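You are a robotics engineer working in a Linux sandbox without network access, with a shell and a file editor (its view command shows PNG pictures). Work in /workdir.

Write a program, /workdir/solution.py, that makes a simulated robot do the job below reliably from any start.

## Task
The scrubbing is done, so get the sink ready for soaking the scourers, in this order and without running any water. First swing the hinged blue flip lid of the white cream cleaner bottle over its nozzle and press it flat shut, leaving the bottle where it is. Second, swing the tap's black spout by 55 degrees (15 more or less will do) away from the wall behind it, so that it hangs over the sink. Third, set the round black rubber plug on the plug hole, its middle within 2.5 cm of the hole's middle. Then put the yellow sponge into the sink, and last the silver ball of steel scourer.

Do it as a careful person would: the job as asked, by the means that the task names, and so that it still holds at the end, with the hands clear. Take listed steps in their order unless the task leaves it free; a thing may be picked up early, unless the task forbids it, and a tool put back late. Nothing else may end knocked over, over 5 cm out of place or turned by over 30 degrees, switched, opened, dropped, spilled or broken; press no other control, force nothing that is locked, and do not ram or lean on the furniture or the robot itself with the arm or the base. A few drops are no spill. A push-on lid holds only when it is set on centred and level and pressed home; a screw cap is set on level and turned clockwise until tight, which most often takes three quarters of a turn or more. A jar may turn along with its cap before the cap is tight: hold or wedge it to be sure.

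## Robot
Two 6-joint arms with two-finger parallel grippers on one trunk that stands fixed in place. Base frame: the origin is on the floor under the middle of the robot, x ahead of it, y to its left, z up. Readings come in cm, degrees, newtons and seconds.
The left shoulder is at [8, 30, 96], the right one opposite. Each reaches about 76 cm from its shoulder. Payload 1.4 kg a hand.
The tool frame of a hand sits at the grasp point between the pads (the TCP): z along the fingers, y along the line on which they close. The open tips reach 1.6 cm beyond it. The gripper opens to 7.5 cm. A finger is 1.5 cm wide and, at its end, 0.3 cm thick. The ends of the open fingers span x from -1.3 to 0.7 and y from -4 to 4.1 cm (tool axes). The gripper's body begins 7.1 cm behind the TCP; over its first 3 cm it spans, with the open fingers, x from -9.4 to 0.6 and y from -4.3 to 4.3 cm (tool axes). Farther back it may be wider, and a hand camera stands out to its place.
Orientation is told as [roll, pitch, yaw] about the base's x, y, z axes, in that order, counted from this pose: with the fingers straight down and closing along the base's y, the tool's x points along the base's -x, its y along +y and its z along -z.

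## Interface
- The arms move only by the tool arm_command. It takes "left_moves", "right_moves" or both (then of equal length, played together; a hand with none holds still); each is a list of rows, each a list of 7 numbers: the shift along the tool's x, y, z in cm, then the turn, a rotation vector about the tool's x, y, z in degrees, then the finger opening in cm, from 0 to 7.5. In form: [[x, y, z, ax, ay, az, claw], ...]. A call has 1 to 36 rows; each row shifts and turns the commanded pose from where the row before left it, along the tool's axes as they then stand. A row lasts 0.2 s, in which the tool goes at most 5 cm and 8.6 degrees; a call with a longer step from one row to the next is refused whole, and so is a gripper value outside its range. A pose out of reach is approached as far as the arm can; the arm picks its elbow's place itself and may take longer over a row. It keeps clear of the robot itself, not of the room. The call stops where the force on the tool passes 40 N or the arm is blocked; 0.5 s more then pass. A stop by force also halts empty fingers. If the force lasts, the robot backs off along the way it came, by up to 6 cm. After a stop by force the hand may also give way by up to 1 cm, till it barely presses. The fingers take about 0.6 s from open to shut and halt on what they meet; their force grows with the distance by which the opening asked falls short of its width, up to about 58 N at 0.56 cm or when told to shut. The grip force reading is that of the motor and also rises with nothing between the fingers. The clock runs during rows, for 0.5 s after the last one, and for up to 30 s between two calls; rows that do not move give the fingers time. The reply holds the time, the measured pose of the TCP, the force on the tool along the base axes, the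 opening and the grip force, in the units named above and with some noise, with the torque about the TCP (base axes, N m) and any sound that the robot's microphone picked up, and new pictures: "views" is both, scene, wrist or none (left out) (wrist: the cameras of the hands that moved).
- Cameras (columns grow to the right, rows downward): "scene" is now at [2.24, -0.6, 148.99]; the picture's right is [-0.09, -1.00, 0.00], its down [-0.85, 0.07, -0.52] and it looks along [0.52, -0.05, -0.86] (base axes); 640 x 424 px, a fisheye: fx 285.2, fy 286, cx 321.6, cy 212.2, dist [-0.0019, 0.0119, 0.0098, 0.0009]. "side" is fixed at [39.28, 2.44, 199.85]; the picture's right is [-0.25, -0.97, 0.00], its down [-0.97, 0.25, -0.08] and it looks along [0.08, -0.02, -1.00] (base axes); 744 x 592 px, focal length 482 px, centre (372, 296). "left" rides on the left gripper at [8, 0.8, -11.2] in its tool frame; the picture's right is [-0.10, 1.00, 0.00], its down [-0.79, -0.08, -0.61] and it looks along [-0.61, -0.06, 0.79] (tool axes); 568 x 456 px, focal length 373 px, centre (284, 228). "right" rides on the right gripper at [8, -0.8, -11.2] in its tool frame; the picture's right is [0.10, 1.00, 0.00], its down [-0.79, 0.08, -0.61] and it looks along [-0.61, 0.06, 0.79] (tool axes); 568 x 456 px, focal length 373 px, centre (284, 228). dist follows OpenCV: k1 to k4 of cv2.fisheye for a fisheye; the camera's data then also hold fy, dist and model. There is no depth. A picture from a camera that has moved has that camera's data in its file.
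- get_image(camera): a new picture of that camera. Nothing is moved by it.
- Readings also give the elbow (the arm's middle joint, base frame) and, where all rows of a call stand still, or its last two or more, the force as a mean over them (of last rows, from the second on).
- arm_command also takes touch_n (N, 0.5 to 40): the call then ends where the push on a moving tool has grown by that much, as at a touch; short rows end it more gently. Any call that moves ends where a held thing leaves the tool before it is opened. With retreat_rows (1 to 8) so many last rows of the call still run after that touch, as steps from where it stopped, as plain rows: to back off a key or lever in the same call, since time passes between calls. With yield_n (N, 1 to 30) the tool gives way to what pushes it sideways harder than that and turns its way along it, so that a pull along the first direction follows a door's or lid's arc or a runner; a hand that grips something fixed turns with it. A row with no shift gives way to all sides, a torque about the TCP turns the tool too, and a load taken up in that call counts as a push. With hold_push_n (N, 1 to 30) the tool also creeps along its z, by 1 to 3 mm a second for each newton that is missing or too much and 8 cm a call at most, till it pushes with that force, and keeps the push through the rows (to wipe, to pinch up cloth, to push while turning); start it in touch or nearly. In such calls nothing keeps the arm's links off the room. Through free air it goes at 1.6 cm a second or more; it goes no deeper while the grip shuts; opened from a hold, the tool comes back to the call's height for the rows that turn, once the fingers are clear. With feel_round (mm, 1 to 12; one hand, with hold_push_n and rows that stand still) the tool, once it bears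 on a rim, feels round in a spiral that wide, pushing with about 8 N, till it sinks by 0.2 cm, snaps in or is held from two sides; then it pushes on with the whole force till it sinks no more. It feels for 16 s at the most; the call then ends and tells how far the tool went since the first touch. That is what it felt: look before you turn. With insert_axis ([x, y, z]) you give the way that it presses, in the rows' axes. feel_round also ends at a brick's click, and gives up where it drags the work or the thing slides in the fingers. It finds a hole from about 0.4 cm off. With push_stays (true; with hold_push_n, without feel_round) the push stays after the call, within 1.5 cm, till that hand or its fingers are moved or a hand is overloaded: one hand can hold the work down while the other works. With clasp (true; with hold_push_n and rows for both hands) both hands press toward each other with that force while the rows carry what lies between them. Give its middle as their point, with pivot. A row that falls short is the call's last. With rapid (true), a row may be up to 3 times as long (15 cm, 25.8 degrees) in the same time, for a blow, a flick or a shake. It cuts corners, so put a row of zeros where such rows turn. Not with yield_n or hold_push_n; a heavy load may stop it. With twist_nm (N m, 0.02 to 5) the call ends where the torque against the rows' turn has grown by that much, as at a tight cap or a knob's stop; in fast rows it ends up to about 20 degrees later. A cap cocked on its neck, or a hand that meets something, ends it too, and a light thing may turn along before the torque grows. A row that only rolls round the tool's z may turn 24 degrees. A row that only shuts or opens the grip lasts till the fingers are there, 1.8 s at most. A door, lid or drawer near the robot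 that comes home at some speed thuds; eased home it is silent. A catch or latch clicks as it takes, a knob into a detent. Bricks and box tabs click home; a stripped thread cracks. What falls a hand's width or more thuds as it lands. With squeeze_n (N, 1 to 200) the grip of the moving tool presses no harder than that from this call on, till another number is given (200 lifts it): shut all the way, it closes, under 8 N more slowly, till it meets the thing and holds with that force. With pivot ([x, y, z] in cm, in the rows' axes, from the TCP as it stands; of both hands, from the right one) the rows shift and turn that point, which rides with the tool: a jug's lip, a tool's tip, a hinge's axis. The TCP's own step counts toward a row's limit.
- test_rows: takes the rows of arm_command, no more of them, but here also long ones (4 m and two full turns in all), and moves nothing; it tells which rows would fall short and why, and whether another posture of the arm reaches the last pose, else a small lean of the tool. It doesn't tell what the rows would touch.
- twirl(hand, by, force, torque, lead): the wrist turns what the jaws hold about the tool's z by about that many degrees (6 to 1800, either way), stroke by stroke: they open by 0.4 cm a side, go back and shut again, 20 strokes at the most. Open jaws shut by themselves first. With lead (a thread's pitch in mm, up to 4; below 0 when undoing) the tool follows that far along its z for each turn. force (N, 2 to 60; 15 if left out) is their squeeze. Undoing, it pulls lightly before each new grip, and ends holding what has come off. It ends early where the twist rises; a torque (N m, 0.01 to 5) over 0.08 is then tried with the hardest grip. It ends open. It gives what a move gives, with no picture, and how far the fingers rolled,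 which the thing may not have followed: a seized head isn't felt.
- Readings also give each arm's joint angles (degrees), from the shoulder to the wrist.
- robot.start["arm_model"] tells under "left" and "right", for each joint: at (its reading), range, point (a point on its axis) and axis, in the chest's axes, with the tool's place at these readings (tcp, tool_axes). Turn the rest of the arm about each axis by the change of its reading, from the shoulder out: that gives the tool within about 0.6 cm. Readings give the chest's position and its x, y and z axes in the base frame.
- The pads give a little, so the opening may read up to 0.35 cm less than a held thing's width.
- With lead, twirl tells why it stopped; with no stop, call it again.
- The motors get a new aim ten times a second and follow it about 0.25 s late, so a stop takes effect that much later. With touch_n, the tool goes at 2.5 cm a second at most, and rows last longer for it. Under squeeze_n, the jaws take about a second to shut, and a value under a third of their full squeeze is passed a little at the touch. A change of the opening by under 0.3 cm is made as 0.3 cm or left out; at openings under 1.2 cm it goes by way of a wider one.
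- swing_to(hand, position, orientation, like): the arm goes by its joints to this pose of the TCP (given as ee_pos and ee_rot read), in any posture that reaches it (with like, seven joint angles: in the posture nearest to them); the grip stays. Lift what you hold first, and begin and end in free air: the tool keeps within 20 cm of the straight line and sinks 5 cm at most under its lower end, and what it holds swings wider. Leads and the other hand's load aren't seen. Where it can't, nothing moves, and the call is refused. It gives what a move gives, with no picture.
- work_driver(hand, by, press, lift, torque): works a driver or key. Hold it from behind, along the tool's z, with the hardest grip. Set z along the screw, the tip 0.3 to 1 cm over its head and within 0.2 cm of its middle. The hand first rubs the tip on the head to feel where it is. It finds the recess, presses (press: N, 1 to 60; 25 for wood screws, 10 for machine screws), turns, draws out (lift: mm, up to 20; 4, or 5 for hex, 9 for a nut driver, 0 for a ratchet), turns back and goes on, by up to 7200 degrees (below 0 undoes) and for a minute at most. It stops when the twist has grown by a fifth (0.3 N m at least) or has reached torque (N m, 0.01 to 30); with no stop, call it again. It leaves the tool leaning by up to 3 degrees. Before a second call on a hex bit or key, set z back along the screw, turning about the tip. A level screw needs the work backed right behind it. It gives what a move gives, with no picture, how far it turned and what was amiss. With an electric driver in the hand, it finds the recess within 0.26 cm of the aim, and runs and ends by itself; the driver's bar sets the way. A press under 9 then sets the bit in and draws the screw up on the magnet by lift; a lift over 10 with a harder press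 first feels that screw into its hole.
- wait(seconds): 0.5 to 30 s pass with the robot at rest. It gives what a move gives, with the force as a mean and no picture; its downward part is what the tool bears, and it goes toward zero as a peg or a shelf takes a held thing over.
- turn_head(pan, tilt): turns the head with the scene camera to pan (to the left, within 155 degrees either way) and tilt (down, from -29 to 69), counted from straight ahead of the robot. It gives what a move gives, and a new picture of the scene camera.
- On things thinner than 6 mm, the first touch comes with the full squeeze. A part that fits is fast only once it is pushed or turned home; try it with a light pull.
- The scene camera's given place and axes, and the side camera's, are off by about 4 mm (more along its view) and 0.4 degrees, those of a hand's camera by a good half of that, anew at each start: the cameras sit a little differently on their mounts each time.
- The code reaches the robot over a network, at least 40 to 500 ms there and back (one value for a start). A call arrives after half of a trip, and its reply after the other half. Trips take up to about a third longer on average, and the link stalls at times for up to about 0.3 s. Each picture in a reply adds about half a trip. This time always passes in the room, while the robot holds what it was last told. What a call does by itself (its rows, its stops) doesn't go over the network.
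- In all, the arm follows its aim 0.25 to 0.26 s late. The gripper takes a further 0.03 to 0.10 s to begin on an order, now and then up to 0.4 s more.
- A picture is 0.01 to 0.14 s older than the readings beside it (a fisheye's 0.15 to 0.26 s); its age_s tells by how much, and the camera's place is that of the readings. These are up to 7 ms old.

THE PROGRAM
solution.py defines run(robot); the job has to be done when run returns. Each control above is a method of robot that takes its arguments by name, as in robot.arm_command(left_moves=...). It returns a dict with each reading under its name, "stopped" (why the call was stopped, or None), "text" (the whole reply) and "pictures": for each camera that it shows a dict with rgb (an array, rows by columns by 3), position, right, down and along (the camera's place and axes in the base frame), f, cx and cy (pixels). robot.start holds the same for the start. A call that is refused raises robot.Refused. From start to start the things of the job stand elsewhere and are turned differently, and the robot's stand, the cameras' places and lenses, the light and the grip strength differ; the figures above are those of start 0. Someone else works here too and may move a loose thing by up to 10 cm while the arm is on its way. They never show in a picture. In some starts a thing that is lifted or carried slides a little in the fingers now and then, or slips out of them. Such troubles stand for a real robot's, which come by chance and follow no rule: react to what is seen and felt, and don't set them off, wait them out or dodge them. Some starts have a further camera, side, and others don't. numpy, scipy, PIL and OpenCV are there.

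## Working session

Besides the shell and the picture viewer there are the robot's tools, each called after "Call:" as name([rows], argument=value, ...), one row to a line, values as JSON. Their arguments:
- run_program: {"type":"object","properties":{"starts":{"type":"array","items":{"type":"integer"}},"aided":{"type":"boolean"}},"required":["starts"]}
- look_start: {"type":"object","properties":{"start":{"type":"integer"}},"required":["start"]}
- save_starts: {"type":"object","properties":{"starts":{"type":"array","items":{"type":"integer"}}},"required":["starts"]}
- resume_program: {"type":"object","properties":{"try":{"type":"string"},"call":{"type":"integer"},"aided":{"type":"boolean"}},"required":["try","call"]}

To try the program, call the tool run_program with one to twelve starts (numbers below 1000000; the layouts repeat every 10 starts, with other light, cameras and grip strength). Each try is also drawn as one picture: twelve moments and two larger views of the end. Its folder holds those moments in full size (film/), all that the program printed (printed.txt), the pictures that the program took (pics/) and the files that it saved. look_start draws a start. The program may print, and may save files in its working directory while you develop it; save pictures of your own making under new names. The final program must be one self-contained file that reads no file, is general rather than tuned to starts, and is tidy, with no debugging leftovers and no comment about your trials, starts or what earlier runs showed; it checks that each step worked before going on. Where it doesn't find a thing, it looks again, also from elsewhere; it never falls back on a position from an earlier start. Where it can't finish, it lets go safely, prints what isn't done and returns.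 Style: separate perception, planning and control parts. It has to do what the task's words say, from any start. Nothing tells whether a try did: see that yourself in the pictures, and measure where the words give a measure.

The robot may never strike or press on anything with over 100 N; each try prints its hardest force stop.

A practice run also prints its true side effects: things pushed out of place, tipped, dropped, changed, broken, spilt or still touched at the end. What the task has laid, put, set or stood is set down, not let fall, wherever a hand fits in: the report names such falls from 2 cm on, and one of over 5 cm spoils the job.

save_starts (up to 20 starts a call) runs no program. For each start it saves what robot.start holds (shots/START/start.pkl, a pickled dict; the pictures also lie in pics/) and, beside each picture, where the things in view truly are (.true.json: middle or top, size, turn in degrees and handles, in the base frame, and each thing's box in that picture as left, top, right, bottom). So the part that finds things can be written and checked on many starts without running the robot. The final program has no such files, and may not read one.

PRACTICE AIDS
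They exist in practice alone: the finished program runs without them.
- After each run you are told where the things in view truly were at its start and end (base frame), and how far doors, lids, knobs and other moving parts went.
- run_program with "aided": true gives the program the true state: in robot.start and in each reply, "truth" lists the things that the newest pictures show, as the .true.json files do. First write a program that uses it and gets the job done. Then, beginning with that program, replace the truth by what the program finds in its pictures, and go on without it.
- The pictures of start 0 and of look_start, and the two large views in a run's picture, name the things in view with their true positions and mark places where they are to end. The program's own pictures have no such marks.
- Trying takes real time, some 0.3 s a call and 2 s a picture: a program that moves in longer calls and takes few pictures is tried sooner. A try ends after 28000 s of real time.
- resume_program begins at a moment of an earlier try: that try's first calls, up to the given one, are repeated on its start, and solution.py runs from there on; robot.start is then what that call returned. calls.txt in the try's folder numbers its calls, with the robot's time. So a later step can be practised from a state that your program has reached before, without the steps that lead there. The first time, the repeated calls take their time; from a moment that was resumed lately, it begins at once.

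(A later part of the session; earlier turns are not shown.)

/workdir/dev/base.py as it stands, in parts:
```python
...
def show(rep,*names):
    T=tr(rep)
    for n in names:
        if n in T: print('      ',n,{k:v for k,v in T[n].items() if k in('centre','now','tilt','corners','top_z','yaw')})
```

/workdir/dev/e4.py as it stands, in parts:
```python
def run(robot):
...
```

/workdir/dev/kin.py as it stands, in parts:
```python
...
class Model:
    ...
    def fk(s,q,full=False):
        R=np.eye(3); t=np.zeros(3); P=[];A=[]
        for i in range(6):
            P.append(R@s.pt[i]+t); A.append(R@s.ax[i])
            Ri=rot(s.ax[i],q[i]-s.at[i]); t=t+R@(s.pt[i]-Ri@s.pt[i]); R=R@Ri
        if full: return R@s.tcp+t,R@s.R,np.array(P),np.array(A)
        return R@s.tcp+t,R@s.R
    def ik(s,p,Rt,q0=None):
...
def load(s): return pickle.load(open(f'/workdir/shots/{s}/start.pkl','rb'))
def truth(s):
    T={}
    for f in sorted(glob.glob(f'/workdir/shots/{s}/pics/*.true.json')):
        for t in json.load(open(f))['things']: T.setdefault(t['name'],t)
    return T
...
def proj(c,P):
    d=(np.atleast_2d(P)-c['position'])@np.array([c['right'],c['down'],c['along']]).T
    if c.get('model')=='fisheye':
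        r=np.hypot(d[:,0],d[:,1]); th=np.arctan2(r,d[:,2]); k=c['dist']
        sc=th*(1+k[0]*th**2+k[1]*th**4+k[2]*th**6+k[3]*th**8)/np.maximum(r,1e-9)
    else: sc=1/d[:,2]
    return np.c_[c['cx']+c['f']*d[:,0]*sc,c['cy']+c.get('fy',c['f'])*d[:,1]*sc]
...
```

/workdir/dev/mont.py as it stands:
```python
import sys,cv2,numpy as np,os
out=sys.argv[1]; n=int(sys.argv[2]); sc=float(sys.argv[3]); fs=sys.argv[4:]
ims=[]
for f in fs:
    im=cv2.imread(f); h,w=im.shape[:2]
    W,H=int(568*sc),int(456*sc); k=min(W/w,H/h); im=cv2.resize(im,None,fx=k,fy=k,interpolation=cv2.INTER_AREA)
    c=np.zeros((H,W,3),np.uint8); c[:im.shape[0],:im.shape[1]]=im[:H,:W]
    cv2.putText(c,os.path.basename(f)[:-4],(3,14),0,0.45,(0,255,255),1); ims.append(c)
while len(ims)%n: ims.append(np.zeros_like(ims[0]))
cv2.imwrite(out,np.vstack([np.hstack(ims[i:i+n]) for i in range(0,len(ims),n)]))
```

```bash
cd /workdir; head -40 runs/005_start0/printed.txt | cut -c1-200 | sed "s/'corners'//; s/'centre'//"; P=runs/005_start0/pics; python dev/mont.py tmp/m.png 5 0.62 $(ls $P/*_right.png | tail -n 24) $(ls $P/*_side.png | tail -n 1)
```

```text
spview right t 68.7 cmd [54.35  4.38 91.9 ] err [-0.14 -0.25  1.2 ] rerr [-0.05 -0.49  0.02] F [-8.9, -6.6, -2.1] gap 7.5 0.0 None
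down right t 70.8 cmd [55.23  4.85 87.4 ] err [ 0.2  -0.02  1.8 ] rerr [ 0.56 -1.29 -0.14] F [0.9, 0.8, 1.1] gap 7.5 0.0 None
settle right t 71.9 cmd [55.03  4.88 85.6 ] err [0.56 0.17 2.34] rerr [ 1.27 -2.15 -0.03] F [0.9, 0.3, 3.0] gap 7.5 0.0 None
settle right t 73.1 cmd [54.67  4.68 85.06] err [1.13 0.58 2.63] rerr [ 2.12 -3.28 -0.01] F [4.7, 2.8, 2.1] gap 7.5 0.0 None
grip right t 76.0 cmd [54.67  4.68 85.06] err [1.14 0.62 2.58] rerr [ 2.34 -3.28 -0.09] F [1.8, 1.4, 2.5] gap 5.01 1.8 None
       sponge {: [58.6, 9.7, 88.0], : [[63.5, 5.1, 87.2], [63.1, 14.6, 87.7], [53.4, 14.0, 88.1], [53.3, 5.3, 87.4]], 'top_z': 89.2}
       sponge cloth {: [58.4, 7.8, 86.5], : [[64.1, 16.7, 86.4], [52.7, 15.9, 86.2], [52.0, -0.7, 86.2], [63.2, -1.2, 86.7]], 'top_z': 87.9}
grip right t 78.1 cmd [54.67  4.68 85.06] err [1.14 0.61 2.6 ] rerr [ 2.34 -3.28 -0.09] F [1.7, 1.3, 0.8] gap 3.4 4.1 None
       sponge {: [58.4, 9.6, 88.0], : [[63.4, 5.0, 87.3], [62.5, 14.8, 87.6], [52.9, 13.2, 88.1], [53.3, 5.2, 87.5]], 'top_z': 89.3}
       sponge cloth {: [58.3, 7.7, 86.5], : [[62.8, -1.0, 86.8], [63.5, 16.8, 86.4], [52.2, 14.9, 86.2], [52.3, -0.8, 86.2]], 'top_z': 88.0}
grip right t 79.8 cmd [54.67  4.68 85.06] err [1.13 0.63 2.62] rerr [ 2.39 -3.37 -0.09] F [-0.4, 0.3, 1.7] gap 2.06 9.9 stopped in row 1 (right hand): the held thing left the tool; the commanded pose 
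     ['stopped in row 1 (right hand): the held thing left the tool; the commanded pose is now the measured one']
       sponge {: [58.2, 9.6, 88.0], : [[63.2, 5.0, 87.5], [62.0, 15.1, 87.6], [52.6, 12.3, 88.1], [53.3, 5.0, 87.6]], 'top_z': 89.5}
       sponge cloth {: [58.3, 7.6, 86.5], : [[63.5, -0.8, 86.8], [63.0, 17.0, 86.4], [51.9, 14.4, 86.2], [52.6, -1.2, 86.2]], 'top_z': 87.9}
grip right t 81.5 cmd [55.8   5.31 87.68] err [0.2  0.21 0.25] rerr [ 0.55 -0.61  0.03] F [1.6, -0.2, 0.5] gap 1.36 18.9 None
       sponge {: [58.3, 9.7, 88.2], : [[63.2, 5.1, 88.1], [61.8, 15.3, 87.5], [53.4, 12.9, 87.9], [53.6, 5.0, 87.8]], 'top_z': 89.9}
       sponge cloth {: [59.1, 7.5, 86.5], : [[66.0, -0.4, 86.8], [63.1, 17.2, 86.3], [51.9, 15.1, 86.2], [55.0, -2.5, 86.2]], 'top_z': 88.0}
lift right t 83.2 cmd [55.8   5.31 90.68] err [-0.17 -0.03 -1.37] rerr [-0.58  0.94  0.03] F [-1.3, -0.8, -3.1] gap 1.36 19.1 None
       sponge {: [57.9, 9.4, 89.1], : [[62.8, 4.9, 89.0], [61.3, 15.1, 88.7], [52.5, 12.0, 88.9], [53.2, 4.7, 89.1]], 'top_z': 90.9}
       sponge cloth {: [58.9, 7.3, 86.6], : [[66.0, -0.4, 86.8], [62.7, 17.1, 86.5], [51.6, 14.9, 86.2], [54.9, -2.7, 86.2]], 'top_z': 87.9}
lift right t 85.0 cmd [55.8   5.31 93.68] err [-0.14 -0.09 -1.34] rerr [-0.58  0.94  0.03] F [0.3, -0.5, -2.6] gap 1.36 19.2 None
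       sponge {: [57.9, 9.4, 92.1], : [[62.8, 4.9, 91.9], [61.3, 15.1, 91.5], [52.5, 12.0, 91.9], [53.2, 4.7, 92.2]], 'top_z': 93.9}
       sponge cloth {: [58.9, 7.3, 86.6], : [[66.0, -0.4, 86.7], [62.6, 17.1, 86.6], [51.6, 14.9, 86.2], [54.9, -2.7, 86.2]], 'top_z': 87.8}
lift right t 86.7 cmd [55.8   5.31 96.68] err [-0.01 -0.01 -1.39] rerr [-0.58  0.94  0.03] F [-0.6, -0.8, -2.8] gap 1.36 19.2 None
       sponge {: [58.0, 9.5, 95.0], : [[62.9, 5.0, 94.9], [61.4, 15.2, 94.5], [52.6, 12.1, 94.9], [53.3, 4.8, 95.1]], 'top_z': 96.9}
       sponge cloth {: [58.9, 7.3, 86.6], : [[66.0, -0.4, 86.7], [62.6, 17.1, 86.6], [51.6, 14.9, 86.2], [54.9, -2.7, 86.2]], 'top_z': 87.8}
back right t 88.6 cmd [49.8   0.31 96.68] err [ 0.06  0.14 -0.59] rerr [-0.38  0.7  -0.1 ] F [7.8, 6.0, 0.4] gap 1.36 19.3 None
carry right t 92.9 cmd [ 58. -32.  90.] err [-0.33  0.32  0.13] rerr [-0.   0.7  0.2] F [-8.9, 0.2, -1.2] gap 1.36 19.3 None
       sponge {: [61.5, -29.8, 89.5], : [[67.0, -26.4, 88.1], [58.0, -24.9, 89.8], [55.2, -31.7, 90.5], [63.6, -36.1, 89.0]], 'top_z': 91.6}
z right t 95.7 cmd [ 60. -32.  78.] err [-0.19  0.23  0.2 ] rerr [-0.   0.5  0.2] F [-4.8, 0.4, 2.7] gap 1.36 19.3 None
       sponge {: [63.6, -29.9, 77.5], : [[69.2, -26.5, 76.2], [60.2, -25.0, 77.8], [57.4, -31.7, 78.5], [65.8, -36.2, 77.1]], 'top_z': 79.7}
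z right t 97.2 cmd [ 60. -32.  76.] err [0.04 0.1  0.55] rerr [-0.   0.2  0.1] F [-3.3, -0.2, 2.0] gap 1.36 18.7 None
       sponge {: [63.9, -29.9, 75.9], : [[69.5, -26.5, 74.6], [60.4, -25.0, 76.2], [57.6, -31.7, 76.9], [66.0, -36.2, 75.4]], 'top_z': 78.0}
z right t 98.6 cmd [ 60.  -32.   74.5] err [0.09 0.14 0.47] rerr [-0.   0.2  0.1] F [-2.6, 0.2, 3.4] gap 1.36 18.8 None
       sponge {: [64.0, -29.9, 74.5], : [[69.7, -26.5, 73.7], [60.5, -25.0, 74.7], [57.7, -31.7, 75.3], [66.1, -36.2, 74.0]], 'top_z': 76.5}
z right t 99.9 cmd [ 60.  -32.   73.5] err [0.1  0.13 0.49] rerr [-0.08  0.3   0.04] F [-3.1, -0.2, 2.9] gap 1.36 19.5 None
       sponge {: [64.0, -29.9, 73.9], : [[69.7, -26.5, 73.9], [60.5, -25.0, 73.7], [57.7, -31.7, 74.3], [66.2, -36.2, 73.4]], 'top_z': 75.5}
open right t 102.3 cmd [ 60.  -32.   73.5] err [0.3  0.12 0.51] rerr [-0.08 -0.3   0.04] F [-1.9, 0.0, 1.5] gap 7.0 0.1 None
       sponge {: [64.7, -30.0, 73.5], : [[70.8, -27.5, 73.0], [61.9, -23.7, 73.7], [58.0, -32.0, 73.0], [66.5, -36.6, 73.0]], 'top_z': 74.6}
up right t 104.5 cmd [ 59.  -32.   79.5] err [ 0.3   0.12 -0.55] rerr [-0.08 -0.1   0.04] F [4.7, -1.4, -2.0] gap 7.0 0.0 None
```

View /workdir/tmp/m.png

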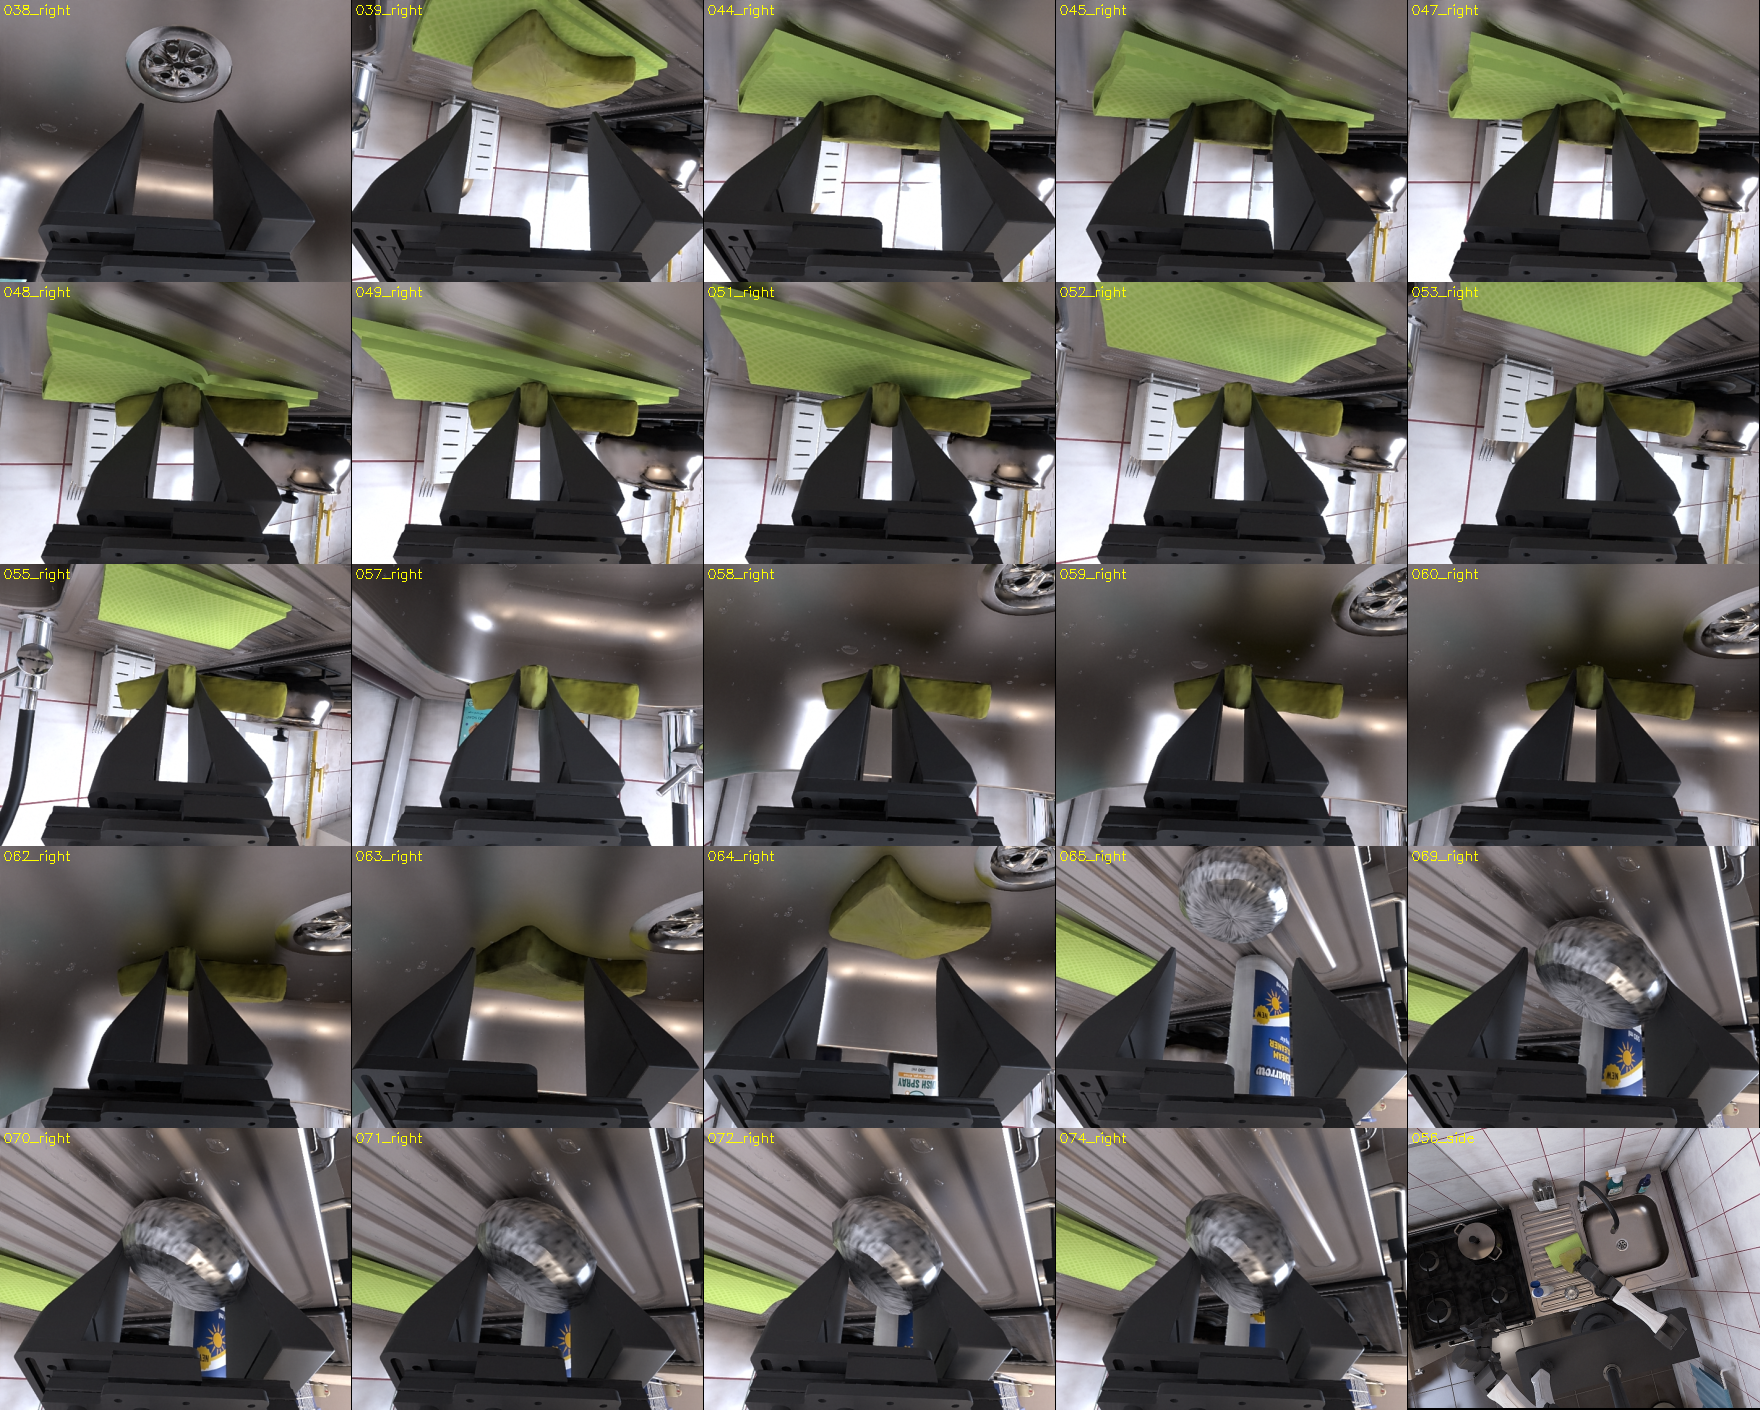

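```bash
cd /workdir; mkdir -p src; cat > src/00_head.py <<'E'
"""Gets a sink ready for soaking the scourers.

In this order: shut the cleaner's flip lid, swing the spout over the sink, set the plug on the
plug hole, lay the sponge in the sink, lay the steel scourer in the sink.

The head camera tells roughly where the things are. Before each touch the hand's own camera fits
a model of known size to the thing, which tells where it is relative to the fingers.

Units are cm and degrees, in the base frame. A hand pose is [x, y, z, yaw, tilt]: the fingers point
`tilt` degrees up from straight down, toward the heading `yaw`, and always close horizontally.

Parts: geometry, shapes, perception, planning, control, the job.
"""
from dataclasses import dataclass, field, replace
from itertools import product

import cv2
import numpy as np
from scipy.ndimage import map_coordinates
from scipy.optimize import least_squares, minimize
from scipy.sparse.csgraph import dijkstra
from scipy.spatial.transform import Rotation

E
cat > src/10_geometry.py <<'E'

# ======================================================================================
# Geometry
# ======================================================================================

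UP = np.array([0.0, 0.0, 1.0])
FINGERS_DOWN = np.diag([-1.0, 1.0, -1.0])


def wrap(degrees):
    return (degrees + 180.0) % 360.0 - 180.0


def heading(degrees):
    """The horizontal unit vector(s) of a heading."""
    a = np.radians(degrees)
    return np.stack([np.cos(a), np.sin(a), np.zeros_like(a)], axis=-1)


def bearing(vector):
    """The heading of a vector."""
    return np.degrees(np.arctan2(vector[..., 1], vector[..., 0]))


def apart(a, b):
    """The horizontal distance of two points."""
    return float(np.hypot(a[0] - b[0], a[1] - b[1]))


def turn_z(degrees):
    return Rotation.from_euler("z", degrees, degrees=True).as_matrix()


def circle(radius, z=0.0, count=32):
    return radius * heading(np.arange(count) * 360.0 / count) + z * UP


def pose_at(point, yaw, tilt):
    return np.array([*point, yaw, tilt], dtype=float)


def shifted(pose, shift):
    return pose + np.array([*shift, 0.0, 0.0])


def tool_axes(poses):
    """The tool's x, y and z axes, as columns, for one pose or many."""
    ahead, left = heading(poses[..., 3]), heading(poses[..., 3] + 90.0)
    tilt = np.radians(poses[..., 4:5])
    x = -np.cos(tilt) * ahead - np.sin(tilt) * UP
    z = np.sin(tilt) * ahead - np.cos(tilt) * UP
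    return np.stack([x, left, z], axis=-1)


def backed_off(pose, back, up=0.0):
    """A pose drawn back along its fingers and raised."""
    return shifted(pose, up * UP - back * tool_axes(pose)[:, 2])


def pose_gap(a, b):
    """The length of the way between poses; two degrees of turn count as a centimetre."""
    d = b - a
    return np.maximum(np.linalg.norm(d[..., :3], axis=-1), np.linalg.norm(d[..., 3:], axis=-1) / 2)


class Camera:
    """One picture and the model of the camera that took it."""

    def __init__(self, picture):
        self.rgb = np.asarray(picture["rgb"], dtype=np.float32)
        self.position = np.array(picture["position"], dtype=float)
        self.axes = np.array([picture["right"], picture["down"], picture["along"]], dtype=float)
        self.focal = np.array([picture["f"], picture.get("fy", picture["f"])], dtype=float)
        self.centre = np.array([picture["cx"], picture["cy"]], dtype=float)
        self.fisheye = np.array(picture["dist"]) if picture.get("model") == "fisheye" else None
        self.shape = self.rgb.shape[:2]
        self.hidden = np.zeros(self.shape, dtype=bool)

    def _bend(self, angle):
        return angle * np.polyval([*self.fisheye[::-1], 1.0], angle ** 2)

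    def project(self, points):
        local = (points - self.position) @ self.axes.T
        if self.fisheye is None:
            scale = 1.0 / np.maximum(local[..., 2], 0.5)
        else:
            radius = np.maximum(np.linalg.norm(local[..., :2], axis=-1), 1e-9)
            scale = self._bend(np.arctan2(radius, local[..., 2])) / radius
        return self.centre + self.focal * local[..., :2] * scale[..., None]

    def rays(self, pixels):
        flat = (np.asarray(pixels, dtype=float) - self.centre) / self.focal
        radius = np.maximum(np.linalg.norm(flat, axis=-1, keepdims=True), 1e-9)
        if self.fisheye is None:
            angle = np.arctan(radius)
        else:
            angles = np.linspace(0.0, 1.6, 400)
            angle = np.interp(radius, self._bend(angles), angles)
        return np.concatenate([flat / radius * np.sin(angle), np.cos(angle)], axis=-1) @ self.axes

    def on_level(self, pixels, z):
        """Where the rays through these pixels meet a horizontal plane."""
        rays = self.rays(pixels)
        return self.position + rays * (z - self.position[2]) / np.minimum(rays[..., 2:], -1e-3)

    def pixels_per_cm(self, point):
        return self.focal[0] / np.linalg.norm(point - self.position)

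    def sees(self, pixels):
        """Which pixels lie in the picture and clear of the robot's own hand."""
        column, row = np.moveaxis(np.round(pixels).astype(int), -1, 0)
        height, width = self.shape
        inside = (column > 1) & (column < width - 2) & (row > 1) & (row < height - 2)
        return inside & ~self.hidden[np.clip(row, 0, height - 1), np.clip(column, 0, width - 1)]


def sample(image, pixels):
    return map_coordinates(image, [pixels[..., 1], pixels[..., 0]], order=1, mode="nearest")

E
cat > tmp/t3.py <<'E'
import sys; sys.path.insert(0,'dev')
from kin import *
import cv2
np.set_printoptions(precision=2,suppress=True,linewidth=150)
ids=[s for s in range(20) if s!=10]
# mean orthophotos in the layout-0 frame
def ortho(c,z,off,x0,x1,y0,y1,res):
    xs=np.arange(x1,x0,-res); ys=np.arange(y1,y0,-res); X,Y=np.meshgrid(xs,ys,indexing='ij')
    P=np.c_[X.ravel(),Y.ravel(),np.full(X.size,z)]+off
    uv=proj(c,P).astype(np.float32).reshape(*X.shape,2)
    return cv2.remap(c['rgb'],uv[...,0],uv[...,1],cv2.INTER_CUBIC)
out=[]
for s in ids[:8]:
    d=load(s); T=truth(s); off=np.array(T['plug hole']['top'])-[56.5,-23.7,71.8]
    c=d['pictures']['side']; print(s,c['position'],c['f'])
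    im=ortho(c,88.8,off,50.3,66.3,0.6,16.6,0.04)[:,:,::-1].copy()
    for k in range(0,400,50): cv2.line(im,(k,0),(k,400),(255,255,255),1); cv2.line(im,(0,k),(400,k),(255,255,255),1)
    out.append(im)
cv2.imwrite('tmp/m.png',np.vstack([np.hstack(out[:4]),np.hstack(out[4:])]))
E
python tmp/t3.py
```

```text
0 [ 39.28   2.44 199.85] 482.3
1 [ 71.7   57.05 183.3 ] 632.5
2 [ 30.88  68.85 164.38] 813.3
3 [ 69.12  29.28 193.82] 572.7
4 [ 12.44  52.25 174.91] 637.3
5 [ 70.52  24.91 195.36] 565.3
6 [ 50.27  13.42 201.89] 585.2
7 [ 16.32  -4.51 195.39] 680.9
```

View /workdir/tmp/m.png

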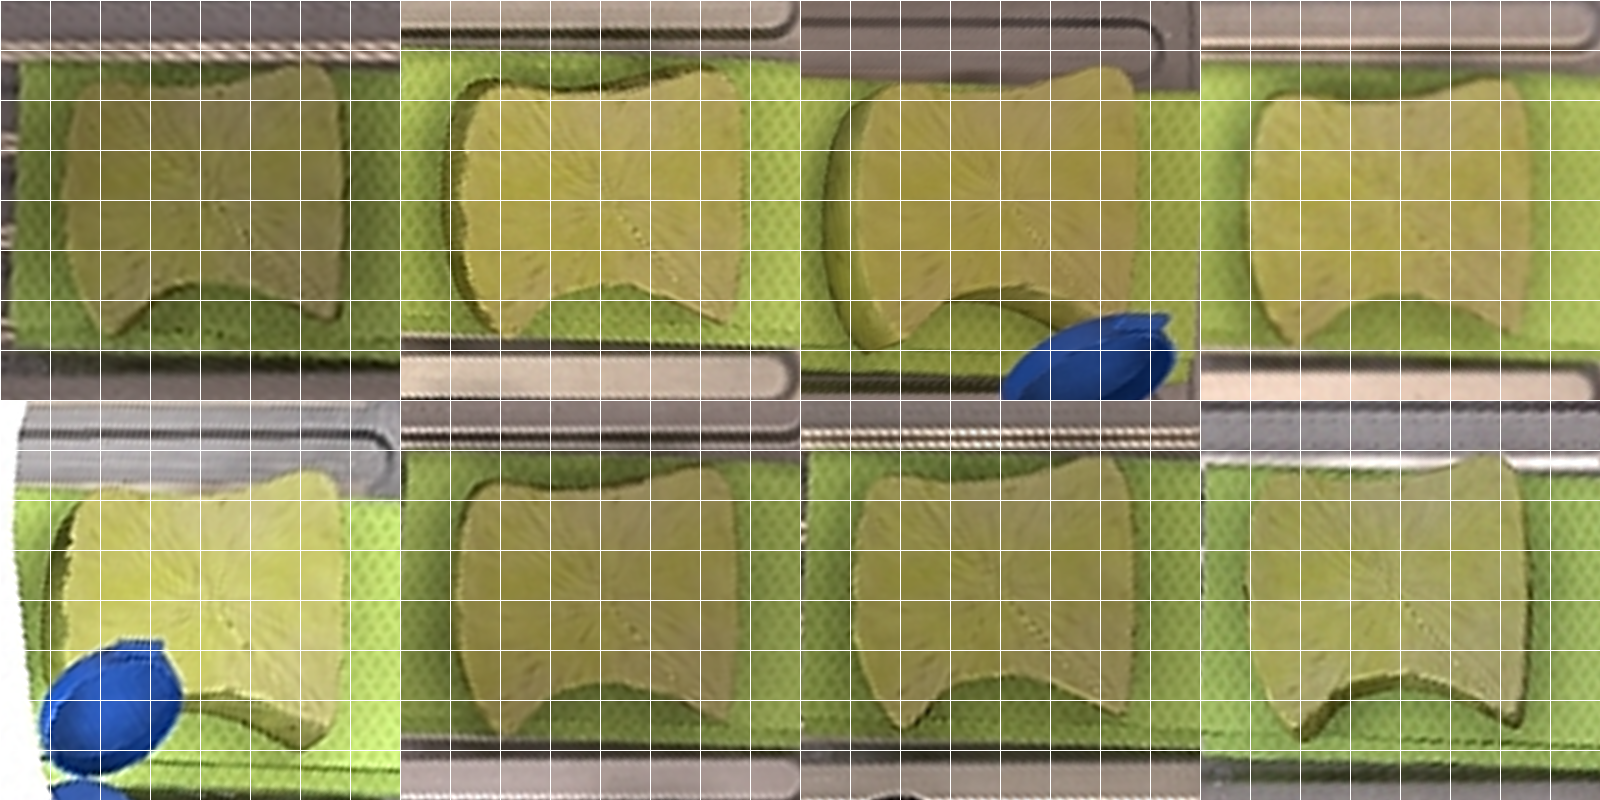

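```bash
cd /workdir; cat > src/20_shapes.py <<'E'

# ======================================================================================
# Shapes: the sizes of the fixtures and of the things. Where they are is measured in each run.
# ======================================================================================

COUNTER_Z = 86.0
FLOOR_Z = 72.3                          # the bowl's floor
DRAIN_Z = 71.9
DRAIN_RADIUS = 3.6

# The sink unit's own frame: from the plug hole, x toward the back wall, y toward the drainboard.
UNIT_X, UNIT_Y = (-26.5, 31.5), (-27.5, 52.5)
SIDE_WALL_Y = -30.0
BOWL_MIDDLE = np.array([2.2, -0.4])
BOWL_HALF, BOWL_CORNER, BOWL_FILLET = 19.0, 9.0, 4.0
TAP_AT = np.array([22.8, 17.5, 0.0])
SPOUT_ALONG_WALL = -98.0                # the spout's heading when it is swung back
FIXTURES = [                            # capsules: end, end, radius
    ((22.8, 17.5, 86), (22.8, 17.5, 98), 2.8),      # tap body
    ((18.5, 17.5, 92), (18.5, 11.0, 98), 2.2),      # tap lever and heat knob
    ((26.4, 0.6, 86), (26.4, 0.6, 96), 4.2),        # dish spray
    ((26.4, -2.0, 105), (26.4, 4.5, 105), 2.2),     # its head
    ((23.4, -13.9, 86), (23.4, -13.9, 98), 3.0),    # hand soap
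    ((27.6, 34.1, 86), (27.6, 34.1, 102), 6.0),     # cutlery holder
    ((14.5, 68.6, 90), (14.5, 68.6, 92), 11.0),     # pot
    ((6.5, 61.5, 96), (22.5, 75.5, 96), 3.5),       # its handles
]

SPOUT_SPAN, SPOUT_RADIUS, NOZZLE_RADIUS = 21.7, 1.05, 1.4
SPOUT_FOOT_Z, SPOUT_BEND_Z = 98.7, 109.0
NOZZLE_Z = (97.0, 106.0)

CAP_Z, CAP_RADIUS, CAP_HEIGHT = 106.6, 2.05, 1.6    # CAP_Z: the cap's top and the lid's hinge
LID_THICKNESS = 0.9
PLUG_RADIUS, PLUG_HEIGHT, KNOB_RADIUS = 2.9, 3.1, 0.95
SCOURER_RADIUS, SCOURER_HEIGHT = 3.6, 3.4
SPONGE_HEIGHT = 2.4
SPONGE_OUTLINE = np.array([
    (-5.5, 3.8), (-4.2, 2.6), (-3.5, 1.2), (-3.3, -0.6), (-3.7, -2.4), (-4.8, -5.1), (-3.2, -5.4),
    (0.0, -5.5), (2.8, -5.4), (4.8, -5.1), (5.4, -4.2), (4.9, -2.0), (4.4, 0.0), (4.5, 2.4),
    (4.7, 4.4), (4.0, 5.1), (1.6, 5.6), (-0.6, 5.7), (-2.8, 5.3), (-4.4, 4.6)])
SPONGE_CORNERS = [                      # x, y, and the heading from the corner into the sponge
    (-4.8, -5.1, 32.0), (-5.5, 3.8, -10.0), (5.2, -4.8, 138.0), (4.5, 4.9, -138.0)]
SIZES = {"plug": (PLUG_RADIUS, PLUG_HEIGHT), "scourer": (SCOURER_RADIUS, SCOURER_HEIGHT),
         "sponge": (6.5, SPONGE_HEIGHT)}


@dataclass
class Thing:
    """A loose thing: the middle of its underside, and how it is turned."""
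    name: str
    base: np.ndarray
    yaw: float = 0.0
    flipped: bool = False


@dataclass
class Bottle:
    """The cleaner: the middle of its cap's top, the heading to the hinge, the lid's angle."""
    top: np.ndarray
    yaw: float
    angle: float

    @property
    def hinge(self):
        return self.top + CAP_RADIUS * heading(self.yaw)

    def on_lid(self, along, out, angle):
        """The point so far along the lid from its hinge and so far out of its rim's plane."""
        a, back = np.radians(angle), heading(self.yaw)
        return (self.hinge + along * (np.sin(a) * UP - np.cos(a) * back)
                + out * (np.cos(a) * UP + np.sin(a) * back))


@dataclass
class Spout:
    """The spout: its upright axis (at z = 0) and its heading from there."""
    pivot: np.ndarray
    yaw: float

    def nozzle(self, z):
        return self.pivot + SPOUT_SPAN * heading(self.yaw) + z * UP

    def line(self, count=13):
        """The middle line of the black tube, from the tap to the nozzle."""
        a, half = np.linspace(0.0, np.pi, count)[:, None], SPOUT_SPAN / 2
        arch = half * (1 - np.cos(a)) * heading(self.yaw) + (SPOUT_BEND_Z + half * np.sin(a)) * UP
        return np.vstack([self.pivot + SPOUT_FOOT_Z * UP, self.pivot + arch, self.nozzle(NOZZLE_Z[1])])


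@dataclass
class Kitchen:
    """What is known of the room: the plug hole, the unit's heading, and what has been seen."""
    drain: np.ndarray
    yaw: float
    spout: Spout
    bottle: Bottle = None
    things: dict = field(default_factory=dict)

    def to_unit(self, points):
        return (points - self.drain * [1, 1, 0]) @ turn_z(self.yaw)

    def from_unit(self, points):
        return np.asarray(points, dtype=float) @ turn_z(self.yaw).T + self.drain * [1, 1, 0]

    def past_rim(self, points):
        """How far points lie outside the bowl's rim, seen from above; below 0 inside it."""
        q = np.abs(self.to_unit(points)[..., :2] - BOWL_MIDDLE) - (BOWL_HALF - BOWL_CORNER)
        return np.linalg.norm(np.maximum(q, 0), axis=-1) + np.minimum(q.max(-1), 0) - BOWL_CORNER

    def in_bowl(self, thing):
        return bool(self.past_rim(thing.base) < -1.5 and thing.base[2] < COUNTER_Z - 6)

E
cat > src/40_planning.py <<'E'

# ======================================================================================
# Planning
# ======================================================================================

WANTED_GAP = 3.5                        # room between the arm and anything else, where it can be had
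LEAST_SLACK = 0.9                       # reach that is kept in hand for corrections
FULL_OPENING = 7.5


class ArmModel:
    """Closed-form kinematics of one arm, and the spheres that cover it."""

    def __init__(self, description, chest, side):
        points = np.array(description["point"]) + chest
        axes = np.array(description["tool_axes"])
        wrist = points[6] + axes[2] * ((points[5] - points[6]) @ axes[2])
        self.side = side
        self.foot = points[0] * [1, 1, 0]
        self.shoulder = np.array([apart(points[1], points[0]), points[1][2]])
        self.upper = np.linalg.norm(points[3] - points[1])
        self.fore = np.linalg.norm(points[4] - points[3])
        self.link = np.linalg.norm(wrist - points[4])
        self.wrist_in_tool = axes @ (wrist - chest - description["tcp"])
        self.ranges = np.array(description["range"])
        bend = np.arccos((points[3] - points[1]) @ (points[4] - points[3]) / (self.upper * self.fore))
        self.crank = description["at"][3] - np.degrees(bend)

    def facing(self, point):
        return float(bearing(np.asarray(point)[:3] - self.foot))

    def solve(self, poses):
        """The elbow, the forearm's end, and the slack: cm to full stretch or to a joint's end."""
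        axes = tool_axes(poses)
        wrist = poses[..., :3] + axes @ self.wrist_in_tool
        swing = bearing(wrist - self.foot)
        out, across = heading(swing), heading(swing + 90.0)
        fingers = axes[..., 2]
        pitch = np.arctan2(np.sum(fingers * out, -1), fingers[..., 2]) % (2 * np.pi)
        link = np.sin(pitch)[..., None] * out + np.cos(pitch)[..., None] * UP
        end = wrist - self.link * link
        radial = np.sum((end - self.foot) * out, -1) - self.shoulder[0]
        rise = end[..., 2] - self.shoulder[1]
        span = np.hypot(radial, rise)

        def corner(a, b, opposite):
            return np.arccos(np.clip((a ** 2 + b ** 2 - opposite ** 2) / (2 * a * b), -1, 1))

        lean = np.arctan2(radial, rise) - corner(self.upper, span, self.fore)
        bend = np.degrees(np.pi - corner(self.upper, self.fore, span)) + self.crank
        roll = np.degrees(np.arccos(np.clip(np.sum(np.cross(link, across) * axes[..., 0], -1), -1, 1)))
        angles = {1: np.degrees(lean), 3: bend, 4: np.degrees(pitch - lean) - bend,
                  5: 90.0 + np.degrees(np.arcsin(np.clip(np.sum(fingers * across, -1), -1, 1))),
                  6: 180.0 - roll}
        slack = self.upper + self.fore - span
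        for joint, angle in angles.items():
            low, high = self.ranges[joint]
            slack = np.minimum(slack, np.minimum(angle - low, high - angle) / 5.0)
        elbow = (self.foot + (self.shoulder[0] + self.upper * np.sin(lean))[..., None] * out
                 + (self.shoulder[1] + self.upper * np.cos(lean))[..., None] * UP)
        return elbow, end, slack

    def cover(self, poses, opening, load):
        """Spheres over hand, arm and load (x, y, z, radius in the tool frame), and the slack."""
        rows = [(-4.4, 0, -13, 3.5), (-4.4, 0, -17, 3.5), (-8.4, 0, -18, 3.5), (3.0, 0, -13, 1.0),
                (8.6, 0.8 if self.side == "left" else -0.8, -12, 2.0), *load]
        for s in (-1, 1):
            y = s * opening / 2
            rows += [(-0.3, y + 0.2 * s, 0.9, 0.6), (-0.8, y + 0.5 * s, -2, 1.3),
                     (-1.4, y + 1.1 * s, -5, 1.9), (-5.0, y + 1.1 * s, -5.8, 1.9),
                     (-2.0, 2.3 * s, -9, 2.7), (-7.0, 2.3 * s, -9, 2.7)]
        rows = np.array(rows, dtype=float)
        hand = poses[..., None, :3] + np.einsum("...ij,kj->...ki", tool_axes(poses), rows[:, :3])
        elbow, end, slack = self.solve(poses)
        share = np.linspace(0.0, 1.0, 5)[:, None]
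        forearm = elbow[..., None, :] * (1 - share) + end[..., None, :] * share
        radii = np.concatenate([rows[:, 3], [5.5, 5.0, 4.5, 4.5, 4.5]])
        return np.concatenate([hand, forearm], axis=-2), radii, slack


def capsules(kitchen, ignore):
    """The fixtures and the things that have been seen, but for those named, as capsules."""
    found = [(kitchen.from_unit(a), kitchen.from_unit(b), r) for a, b, r in FIXTURES]
    if "spout" not in ignore:
        line = np.vstack([kitchen.spout.line(5), kitchen.spout.nozzle(NOZZLE_Z[0] + 1)])
        found += [(a, b, 2.0) for a, b in zip(line, line[1:])]
    if kitchen.bottle is not None:
        top, side = kitchen.bottle.top, heading(kitchen.bottle.yaw + 90.0)
        found += [(top + s * side - 19 * UP, top + s * side - 8.5 * UP, 2.6) for s in (-1.7, 1.7)]
        found.append((top - 8 * UP, top - 3.5 * UP, 2.4))
        if "lid" not in ignore:
            found.append((top - UP, kitchen.bottle.on_lid(2.5, 0.0, kitchen.bottle.angle), 2.6))
    for thing in kitchen.things.values():
        if thing.name not in ignore:
            radius, height = SIZES[thing.name]
            ring = thing.base + circle(radius - height / 2, height / 2, 4)
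            found += [(ring[0], ring[2], height / 2 + 0.3), (ring[1], ring[3], height / 2 + 0.3)]
    return found


def free_space(kitchen, points, ignore=()):
    """The distance from points to the nearest obstacle."""
    x, y, z = np.moveaxis(kitchen.to_unit(points), -1, 0)
    top = COUNTER_Z + np.clip(y - UNIT_Y[1], 0.0, 2.0)
    q = np.stack([kitchen.past_rim(points) + BOWL_FILLET, FLOOR_Z + BOWL_FILLET - z], axis=-1)
    cavity = BOWL_FILLET - np.linalg.norm(np.maximum(q, 0), axis=-1) - np.minimum(q.max(-1), 0)
    room = np.minimum.reduce([np.maximum.reduce([z - top, UNIT_X[0] - x, cavity]),
                              UNIT_X[1] - x, y - SIDE_WALL_Y])
    for a, b, radius in capsules(kitchen, ignore):
        share = np.clip((points - a) @ (b - a) / ((b - a) @ (b - a)), 0.0, 1.0)
        room = np.minimum(room, np.linalg.norm(points - a - share[..., None] * (b - a), axis=-1) - radius)
    return room


def hazard(arm, kitchen, poses, opening, ignore=(), load=()):
    """A cost for each pose: it grows as room or reach runs out, and is endless where they do."""
    centres, radii, slack = arm.cover(poses, opening, load)
    gaps = free_space(kitchen, centres, ignore) - radii
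    cost = np.sum(np.maximum(WANTED_GAP - gaps, 0.0) ** 2, axis=-1) / 4
    cost += 3 * np.maximum(2.2 - slack, 0.0) ** 2
    return np.where((gaps.min(-1) < -0.3) | (slack < LEAST_SLACK), np.inf, cost)


def plan_way(arm, kitchen, start, goal, opening, load=(), ignore=()):
    """The poses of the cheapest clear way to the goal, or None."""
    nodes = [start, goal]
    for end, (back, up, lean) in product((start, goal), (
            (0, 4, 0), (0, 9, 8), (0, 16, 22), (6, 1, 0), (12, 3, 0), (8, 9, 0), (4, 15, 0))):
        nodes.append(backed_off(end, back, up) + [0, 0, 0, 0, lean])
    for radius, swing, (z, tilt) in product((27, 36, 45), (-8, 8, 24, 40, 56),
                                            ((95, 32), (102, 45), (115, 72))):
        yaw = swing if arm.side == "right" else -swing
        nodes.append(pose_at(arm.foot + radius * heading(yaw) + z * UP, yaw, tilt))
    nodes = np.array(nodes)
    usable = np.isfinite(hazard(arm, kitchen, nodes, opening, ignore, load))
    usable[:2] = True
    nodes = nodes[usable]
    first, second = np.triu_indices(len(nodes), 1)
    length = pose_gap(nodes[first], nodes[second])
    first, second, length = (v[length < 30] for v in (first, second, length))
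    share = (np.arange(10)[:, None] + 0.5) / 10
    poses = nodes[first][:, None] * (1 - share) + nodes[second][:, None] * share
    cost = hazard(arm, kitchen, poses, opening, ignore, load)
    leaving = (first == 0)[:, None] & (share.T * length[:, None] < 2.5)
    cost[leaving] = np.minimum(cost[leaving], 30.0)
    graph = np.zeros((len(nodes), len(nodes)))
    graph[first, second] = np.nan_to_num(2.0 + length * (1.0 + cost.mean(-1)), posinf=0.0)
    total, before = dijkstra(graph, directed=False, indices=0, return_predecessors=True)
    if not np.isfinite(total[1]):
        return None
    way, node = [], 1
    while node != 0:
        way.append(nodes[node])
        node = before[node]
    return way[::-1]

E
cat > src/50_control.py <<'E'

# ======================================================================================
# Control
# ======================================================================================

class Mishap(Exception):
    """A step didn't go as planned; the message tells what was seen or felt."""


class Hand:
    """One arm: turns poses into rows, and follows the readings."""

    def __init__(self, robot, side):
        self.robot, self.side = robot, side
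        self.arm = ArmModel(robot.start["arm_model"][side], np.array(robot.start["chest position"]), side)
        self._read(robot.start)
        self._aim_at_readings()
        self.opening = min(self.gap, FULL_OPENING)
        self.clicked = False

    def _read(self, reply):
        rotation = Rotation.from_euler("xyz", reply[f"{self.side}_ee_rot"], degrees=True)
        self.axes = rotation.as_matrix() @ FINGERS_DOWN
        yaw = wrap(bearing(self.axes[:, 1]) - 90.0)
        tilt = np.degrees(np.arctan2(self.axes[:, 2] @ heading(yaw), -self.axes[2, 2]))
        self.pose = pose_at(reply[f"{self.side}_ee_pos"], yaw, tilt)
        self.gap = reply[f"{self.side}_finger_gap"]
        self.grip_force = reply[f"{self.side}_grasp_force"]

    def _aim_at_readings(self):
        self.aim, self.aim_axes = self.pose.copy(), self.axes.copy()

    def _play(self, poses, **options):
        """Sends one row for each pose; gives the reason if the robot stopped early."""
        for first in range(0, len(poses), 36):
            rows, place, axes = [], self.aim, self.aim_axes
            for pose in poses[first:first + 36]:
                turn = Rotation.from_matrix(axes.T @ tool_axes(pose)).as_rotvec(degrees=True)
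                rows.append([float(v) for v in (*(axes.T @ (pose - place)[:3]), *turn, self.opening)])
                place, axes = pose, tool_axes(pose)
            reply = self.robot.arm_command(**{f"{self.side}_moves": rows}, **options)
            self.aim, self.aim_axes = place, axes
            self._read(reply)
            self.clicked |= "click" in reply["text"]
            if reply["stopped"] or "out of reach" in reply["text"]:
                self._aim_at_readings()
            if reply["stopped"]:
                return reply["stopped"]
        return None

    def follow(self, way, step=2.5):
        """Moves through poses, gently at both ends, by at most `step` cm a row."""
        corners = np.array([self.aim, *way])
        done = np.concatenate([[0.0], np.cumsum(pose_gap(corners[:-1], corners[1:]) + 1e-6)])
        count = int(np.ceil(done[-1] / step)) + (2 if done[-1] > step else 0)
        pace = np.minimum(np.minimum(np.arange(1, count + 1), np.arange(count, 0, -1)), 2.5)
        marks = np.cumsum(pace) / pace.sum() * done[-1]
        stopped = self._play(np.stack([np.interp(marks, done, column) for column in corners.T], axis=-1))
        if stopped:
            raise Mishap(stopped)

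    def reach(self, pose, tolerance=0.2, step=1.0, tries=5):
        """Moves straight to a pose, and makes up for the joints' lag till the readings are there."""
        for _ in range(tries):
            lag = self.aim[:3] - self.pose[:3]
            self.follow([shifted(pose, lag * min(1.0, 1.8 / max(np.linalg.norm(lag), 1e-6)))], step)
            if np.linalg.norm(pose[:3] - self.pose[:3]) < tolerance:
                break

    def set_fingers(self, opening, squeeze=200):
        """Opens or shuts the fingers where the hand stands."""
        self.opening = float(opening)
        for _ in range(3):
            aim = self.aim.copy()
            if not self._play([aim, aim], squeeze_n=squeeze):
                break

    def picture(self):
        return self.robot.get_image(camera=self.side)["pictures"][self.side]

E
cat > tmp/t4.py <<'E'
import sys; sys.path.insert(0,'dev')
import kin,time
exec(''.join(open(f'src/{f}.py').read() for f in ['00_head','10_geometry','20_shapes','40_planning']))
np.set_printoptions(precision=2,suppress=True,linewidth=150)
d=kin.load(1)
for h in ('left','right'):
    A=ArmModel(d['arm_model'][h],np.array(d['chest position']),h); M=kin.Model(d['arm_model'][h]); print(vars(A))
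    for p in ([45,0,95,30,40],[42,20,108,75,85],[40,10,100,-40,50],[39.66,-29.95,100,0,0],[50,30,90,-60,10]):
        p=np.array(p,float); q,e=M.ik(p[:3],tool_axes(p)); print(p,A.solve(p),q,round(e,2),M.fk(q,True)[2][2:4].ravel())
K=Kitchen(np.array([56.5,-23.7,71.9]),0.,Spout(np.array([79.3,-6.2,0]),-153.),Bottle(np.array([41.5,21.5,106.6]),0.,120.))
t=time.time(); print(plan_way(A,K,np.array([40.7,.8,93,40,25.]),np.array([55,-23.7,78,7,25.]),2.)); print(time.time()-t)
print(plan_way(A,K,np.array([39.7,-30,88.5,0,0.]),np.array([41,10,111,80,80.]),7.5))
L=ArmModel(d['arm_model']['left'],np.array(d['chest position']),'left')
print(plan_way(L,K,np.array([49.7,30,88.4,0,0.]),np.array([32,42,110,20,60.]),7.5))
E
python tmp/t4.py
```

```text
{'side': 'left', 'foot': array([ 6.  , 29.98,  0.  ]), 'shoulder': array([ 2.  , 95.99]), 'upper': np.float64(26.39891096238631), 'fore': np.float64(25.21882233570791), 'link': np.float64(7.405523126371385), 'wrist_in_tool': array([ -4.4 ,   0.  , -16.63]), 'ranges': array([[-148.,  173.],
       [ -88.,  118.],
       [   0.,    0.],
       [   2.,  175.],
       [ -88.,   88.],
       [   2.,  178.],
       [-118.,  118.]]), 'crank': np.float64(13.778702911794383)}
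[45.  0. 95. 30. 40.] (array([ 20.17,  15.39, 114.98]), array([ 37.62,  -2.59, 117.83]), np.float64(3.0416608378000305)) [ 45.86  44.01  53.3   71.1  128.56  71.79] 0.0 [ 20.17  15.4  114.99  37.61  -2.59 117.83]
[ 42.  20. 108.  75.  85.] (array([ 24.  ,  15.49, 111.85]), array([ 43.44,  -0.17, 115.4 ]), np.float64(-14.82275204454653)) [ 38.7   45.28  27.27  88.   172.98 118.  ] 27.54 [ 22.2   17.01 114.57  39.03   3.52 127.65]
[ 40.  10. 100. -40.  50.] (array([  5.2 ,  30.39, 122.23]), array([ 27.42,  18.95, 118.89]), np.float64(11.460182502427822)) [ 27.28  -6.32 117.72  19.3   80.29  -8.25] 0.01 [  5.2   30.41 122.24  27.41  18.95 118.89]
[ 39.66 -29.95 100.     0.     0.  ] (array([ 20.19,   7.65, 105.93]), array([ 44.06, -29.95, 124.04]), np.float64(-22.85540012430735)) [57.27 67.21 11.07 85.04 89.53 59.86] 17.33 [ 20.24   7.84 106.23  32.54 -11.32 117.08]
[ 50.  30.  90. -60.  10.] (array([ 24.9 ,  29.46, 116.27]), array([ 50.05,  28.77, 114.52]), np.float64(4.205894456715112)) [  1.59  39.79  68.01  66.93  81.5  -58.01] 0.0 [ 24.89  29.47 116.29  50.04  28.76 114.52]
{'side': 'right', 'foot': array([  6.  , -30.02,   0.  ]), 'shoulder': array([ 2.  , 95.99]), 'upper': np.float64(26.403622857479238), 'fore': np.float64(25.221441275232472), 'link': np.float64(7.3999355861884695), 'wrist_in_tool': array([ -4.4 ,  -0.  , -16.63]), 'ranges': array([[-148.,  173.],
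       [ -88.,  118.],
       [   0.,    0.],
       [   2.,  175.],
       [ -88.,   88.],
       [   2.,  178.],
       [-118.,  118.]]), 'crank': np.float64(13.752373175528007)}
[45.  0. 95. 30. 40.] (array([ 15.61, -22.26, 120.28]), array([ 34.99,  -6.63, 116.27]), np.float64(10.95998802632289)) [38.88 23.06 89.89 27.39 95.69  6.82] 0.0 [ 15.6  -22.25 120.3   34.98  -6.62 116.27]
[ 42.  20. 108.  75.  85.] (array([ 15.97, -19.24, 119.15]), array([ 32.81,  -1.04, 114.56]), np.float64(9.794738241161006)) [ 47.21  28.69  85.59 -18.63  62.32  -2.63] 0.0 [ 15.96 -19.23 119.16  32.81  -1.03 114.56]
[ 40.  10. 100. -40.  50.] (array([ 18.77,  -7.58, 107.38]), array([ 33.17,  17.72, 121.3 ]), np.float64(-7.042974152387117)) [ 60.22  55.76  26.01  82.61 139.79  99.58] 9.55 [ 17.83  -9.32 110.86  29.44  10.98 120.31]
[ 39.66 -29.95 100.     0.     0.  ] (array([ 19.18, -30.  , 119.91]), array([ 44.06, -29.95, 124.03]), np.float64(0.4702056099408253)) [ 0.07 25.03 69.37 85.59 90.    0.06] 0.01 [ 19.17 -29.98 119.93  44.05 -29.95 124.03]
[ 50.  30.  90. -60.  10.] (array([ 22.7 ,  -8.07, 102.54]), array([ 51.03,  29.15, 114.52]), np.float64(-23.06347878450228)) [ 52.54  80.73   2.    85.01  99.4  112.12] 17.32 [ 23.06  -7.73 100.26  37.38  10.96 109.31]
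[array([ 52.48, -24.01,  84.44,   7.  ,  25.  ]), array([ 55. , -23.7,  82. ,   7. ,  25. ]), array([ 55. , -23.7,  78. ,   7. ,  25. ])]
0.9023761749267578
[array([ 39.7, -30. ,  97.5,   0. ,   8. ]), array([ 33.58,  -6.88, 102.  ,  40.  ,  45.  ]), array([ 41.,  10., 111.,  80.,  80.])]
[array([ 49.7,  30. , 104.4,   0. ,  22. ]), array([ 32.,  42., 110.,  20.,  60.])]
```

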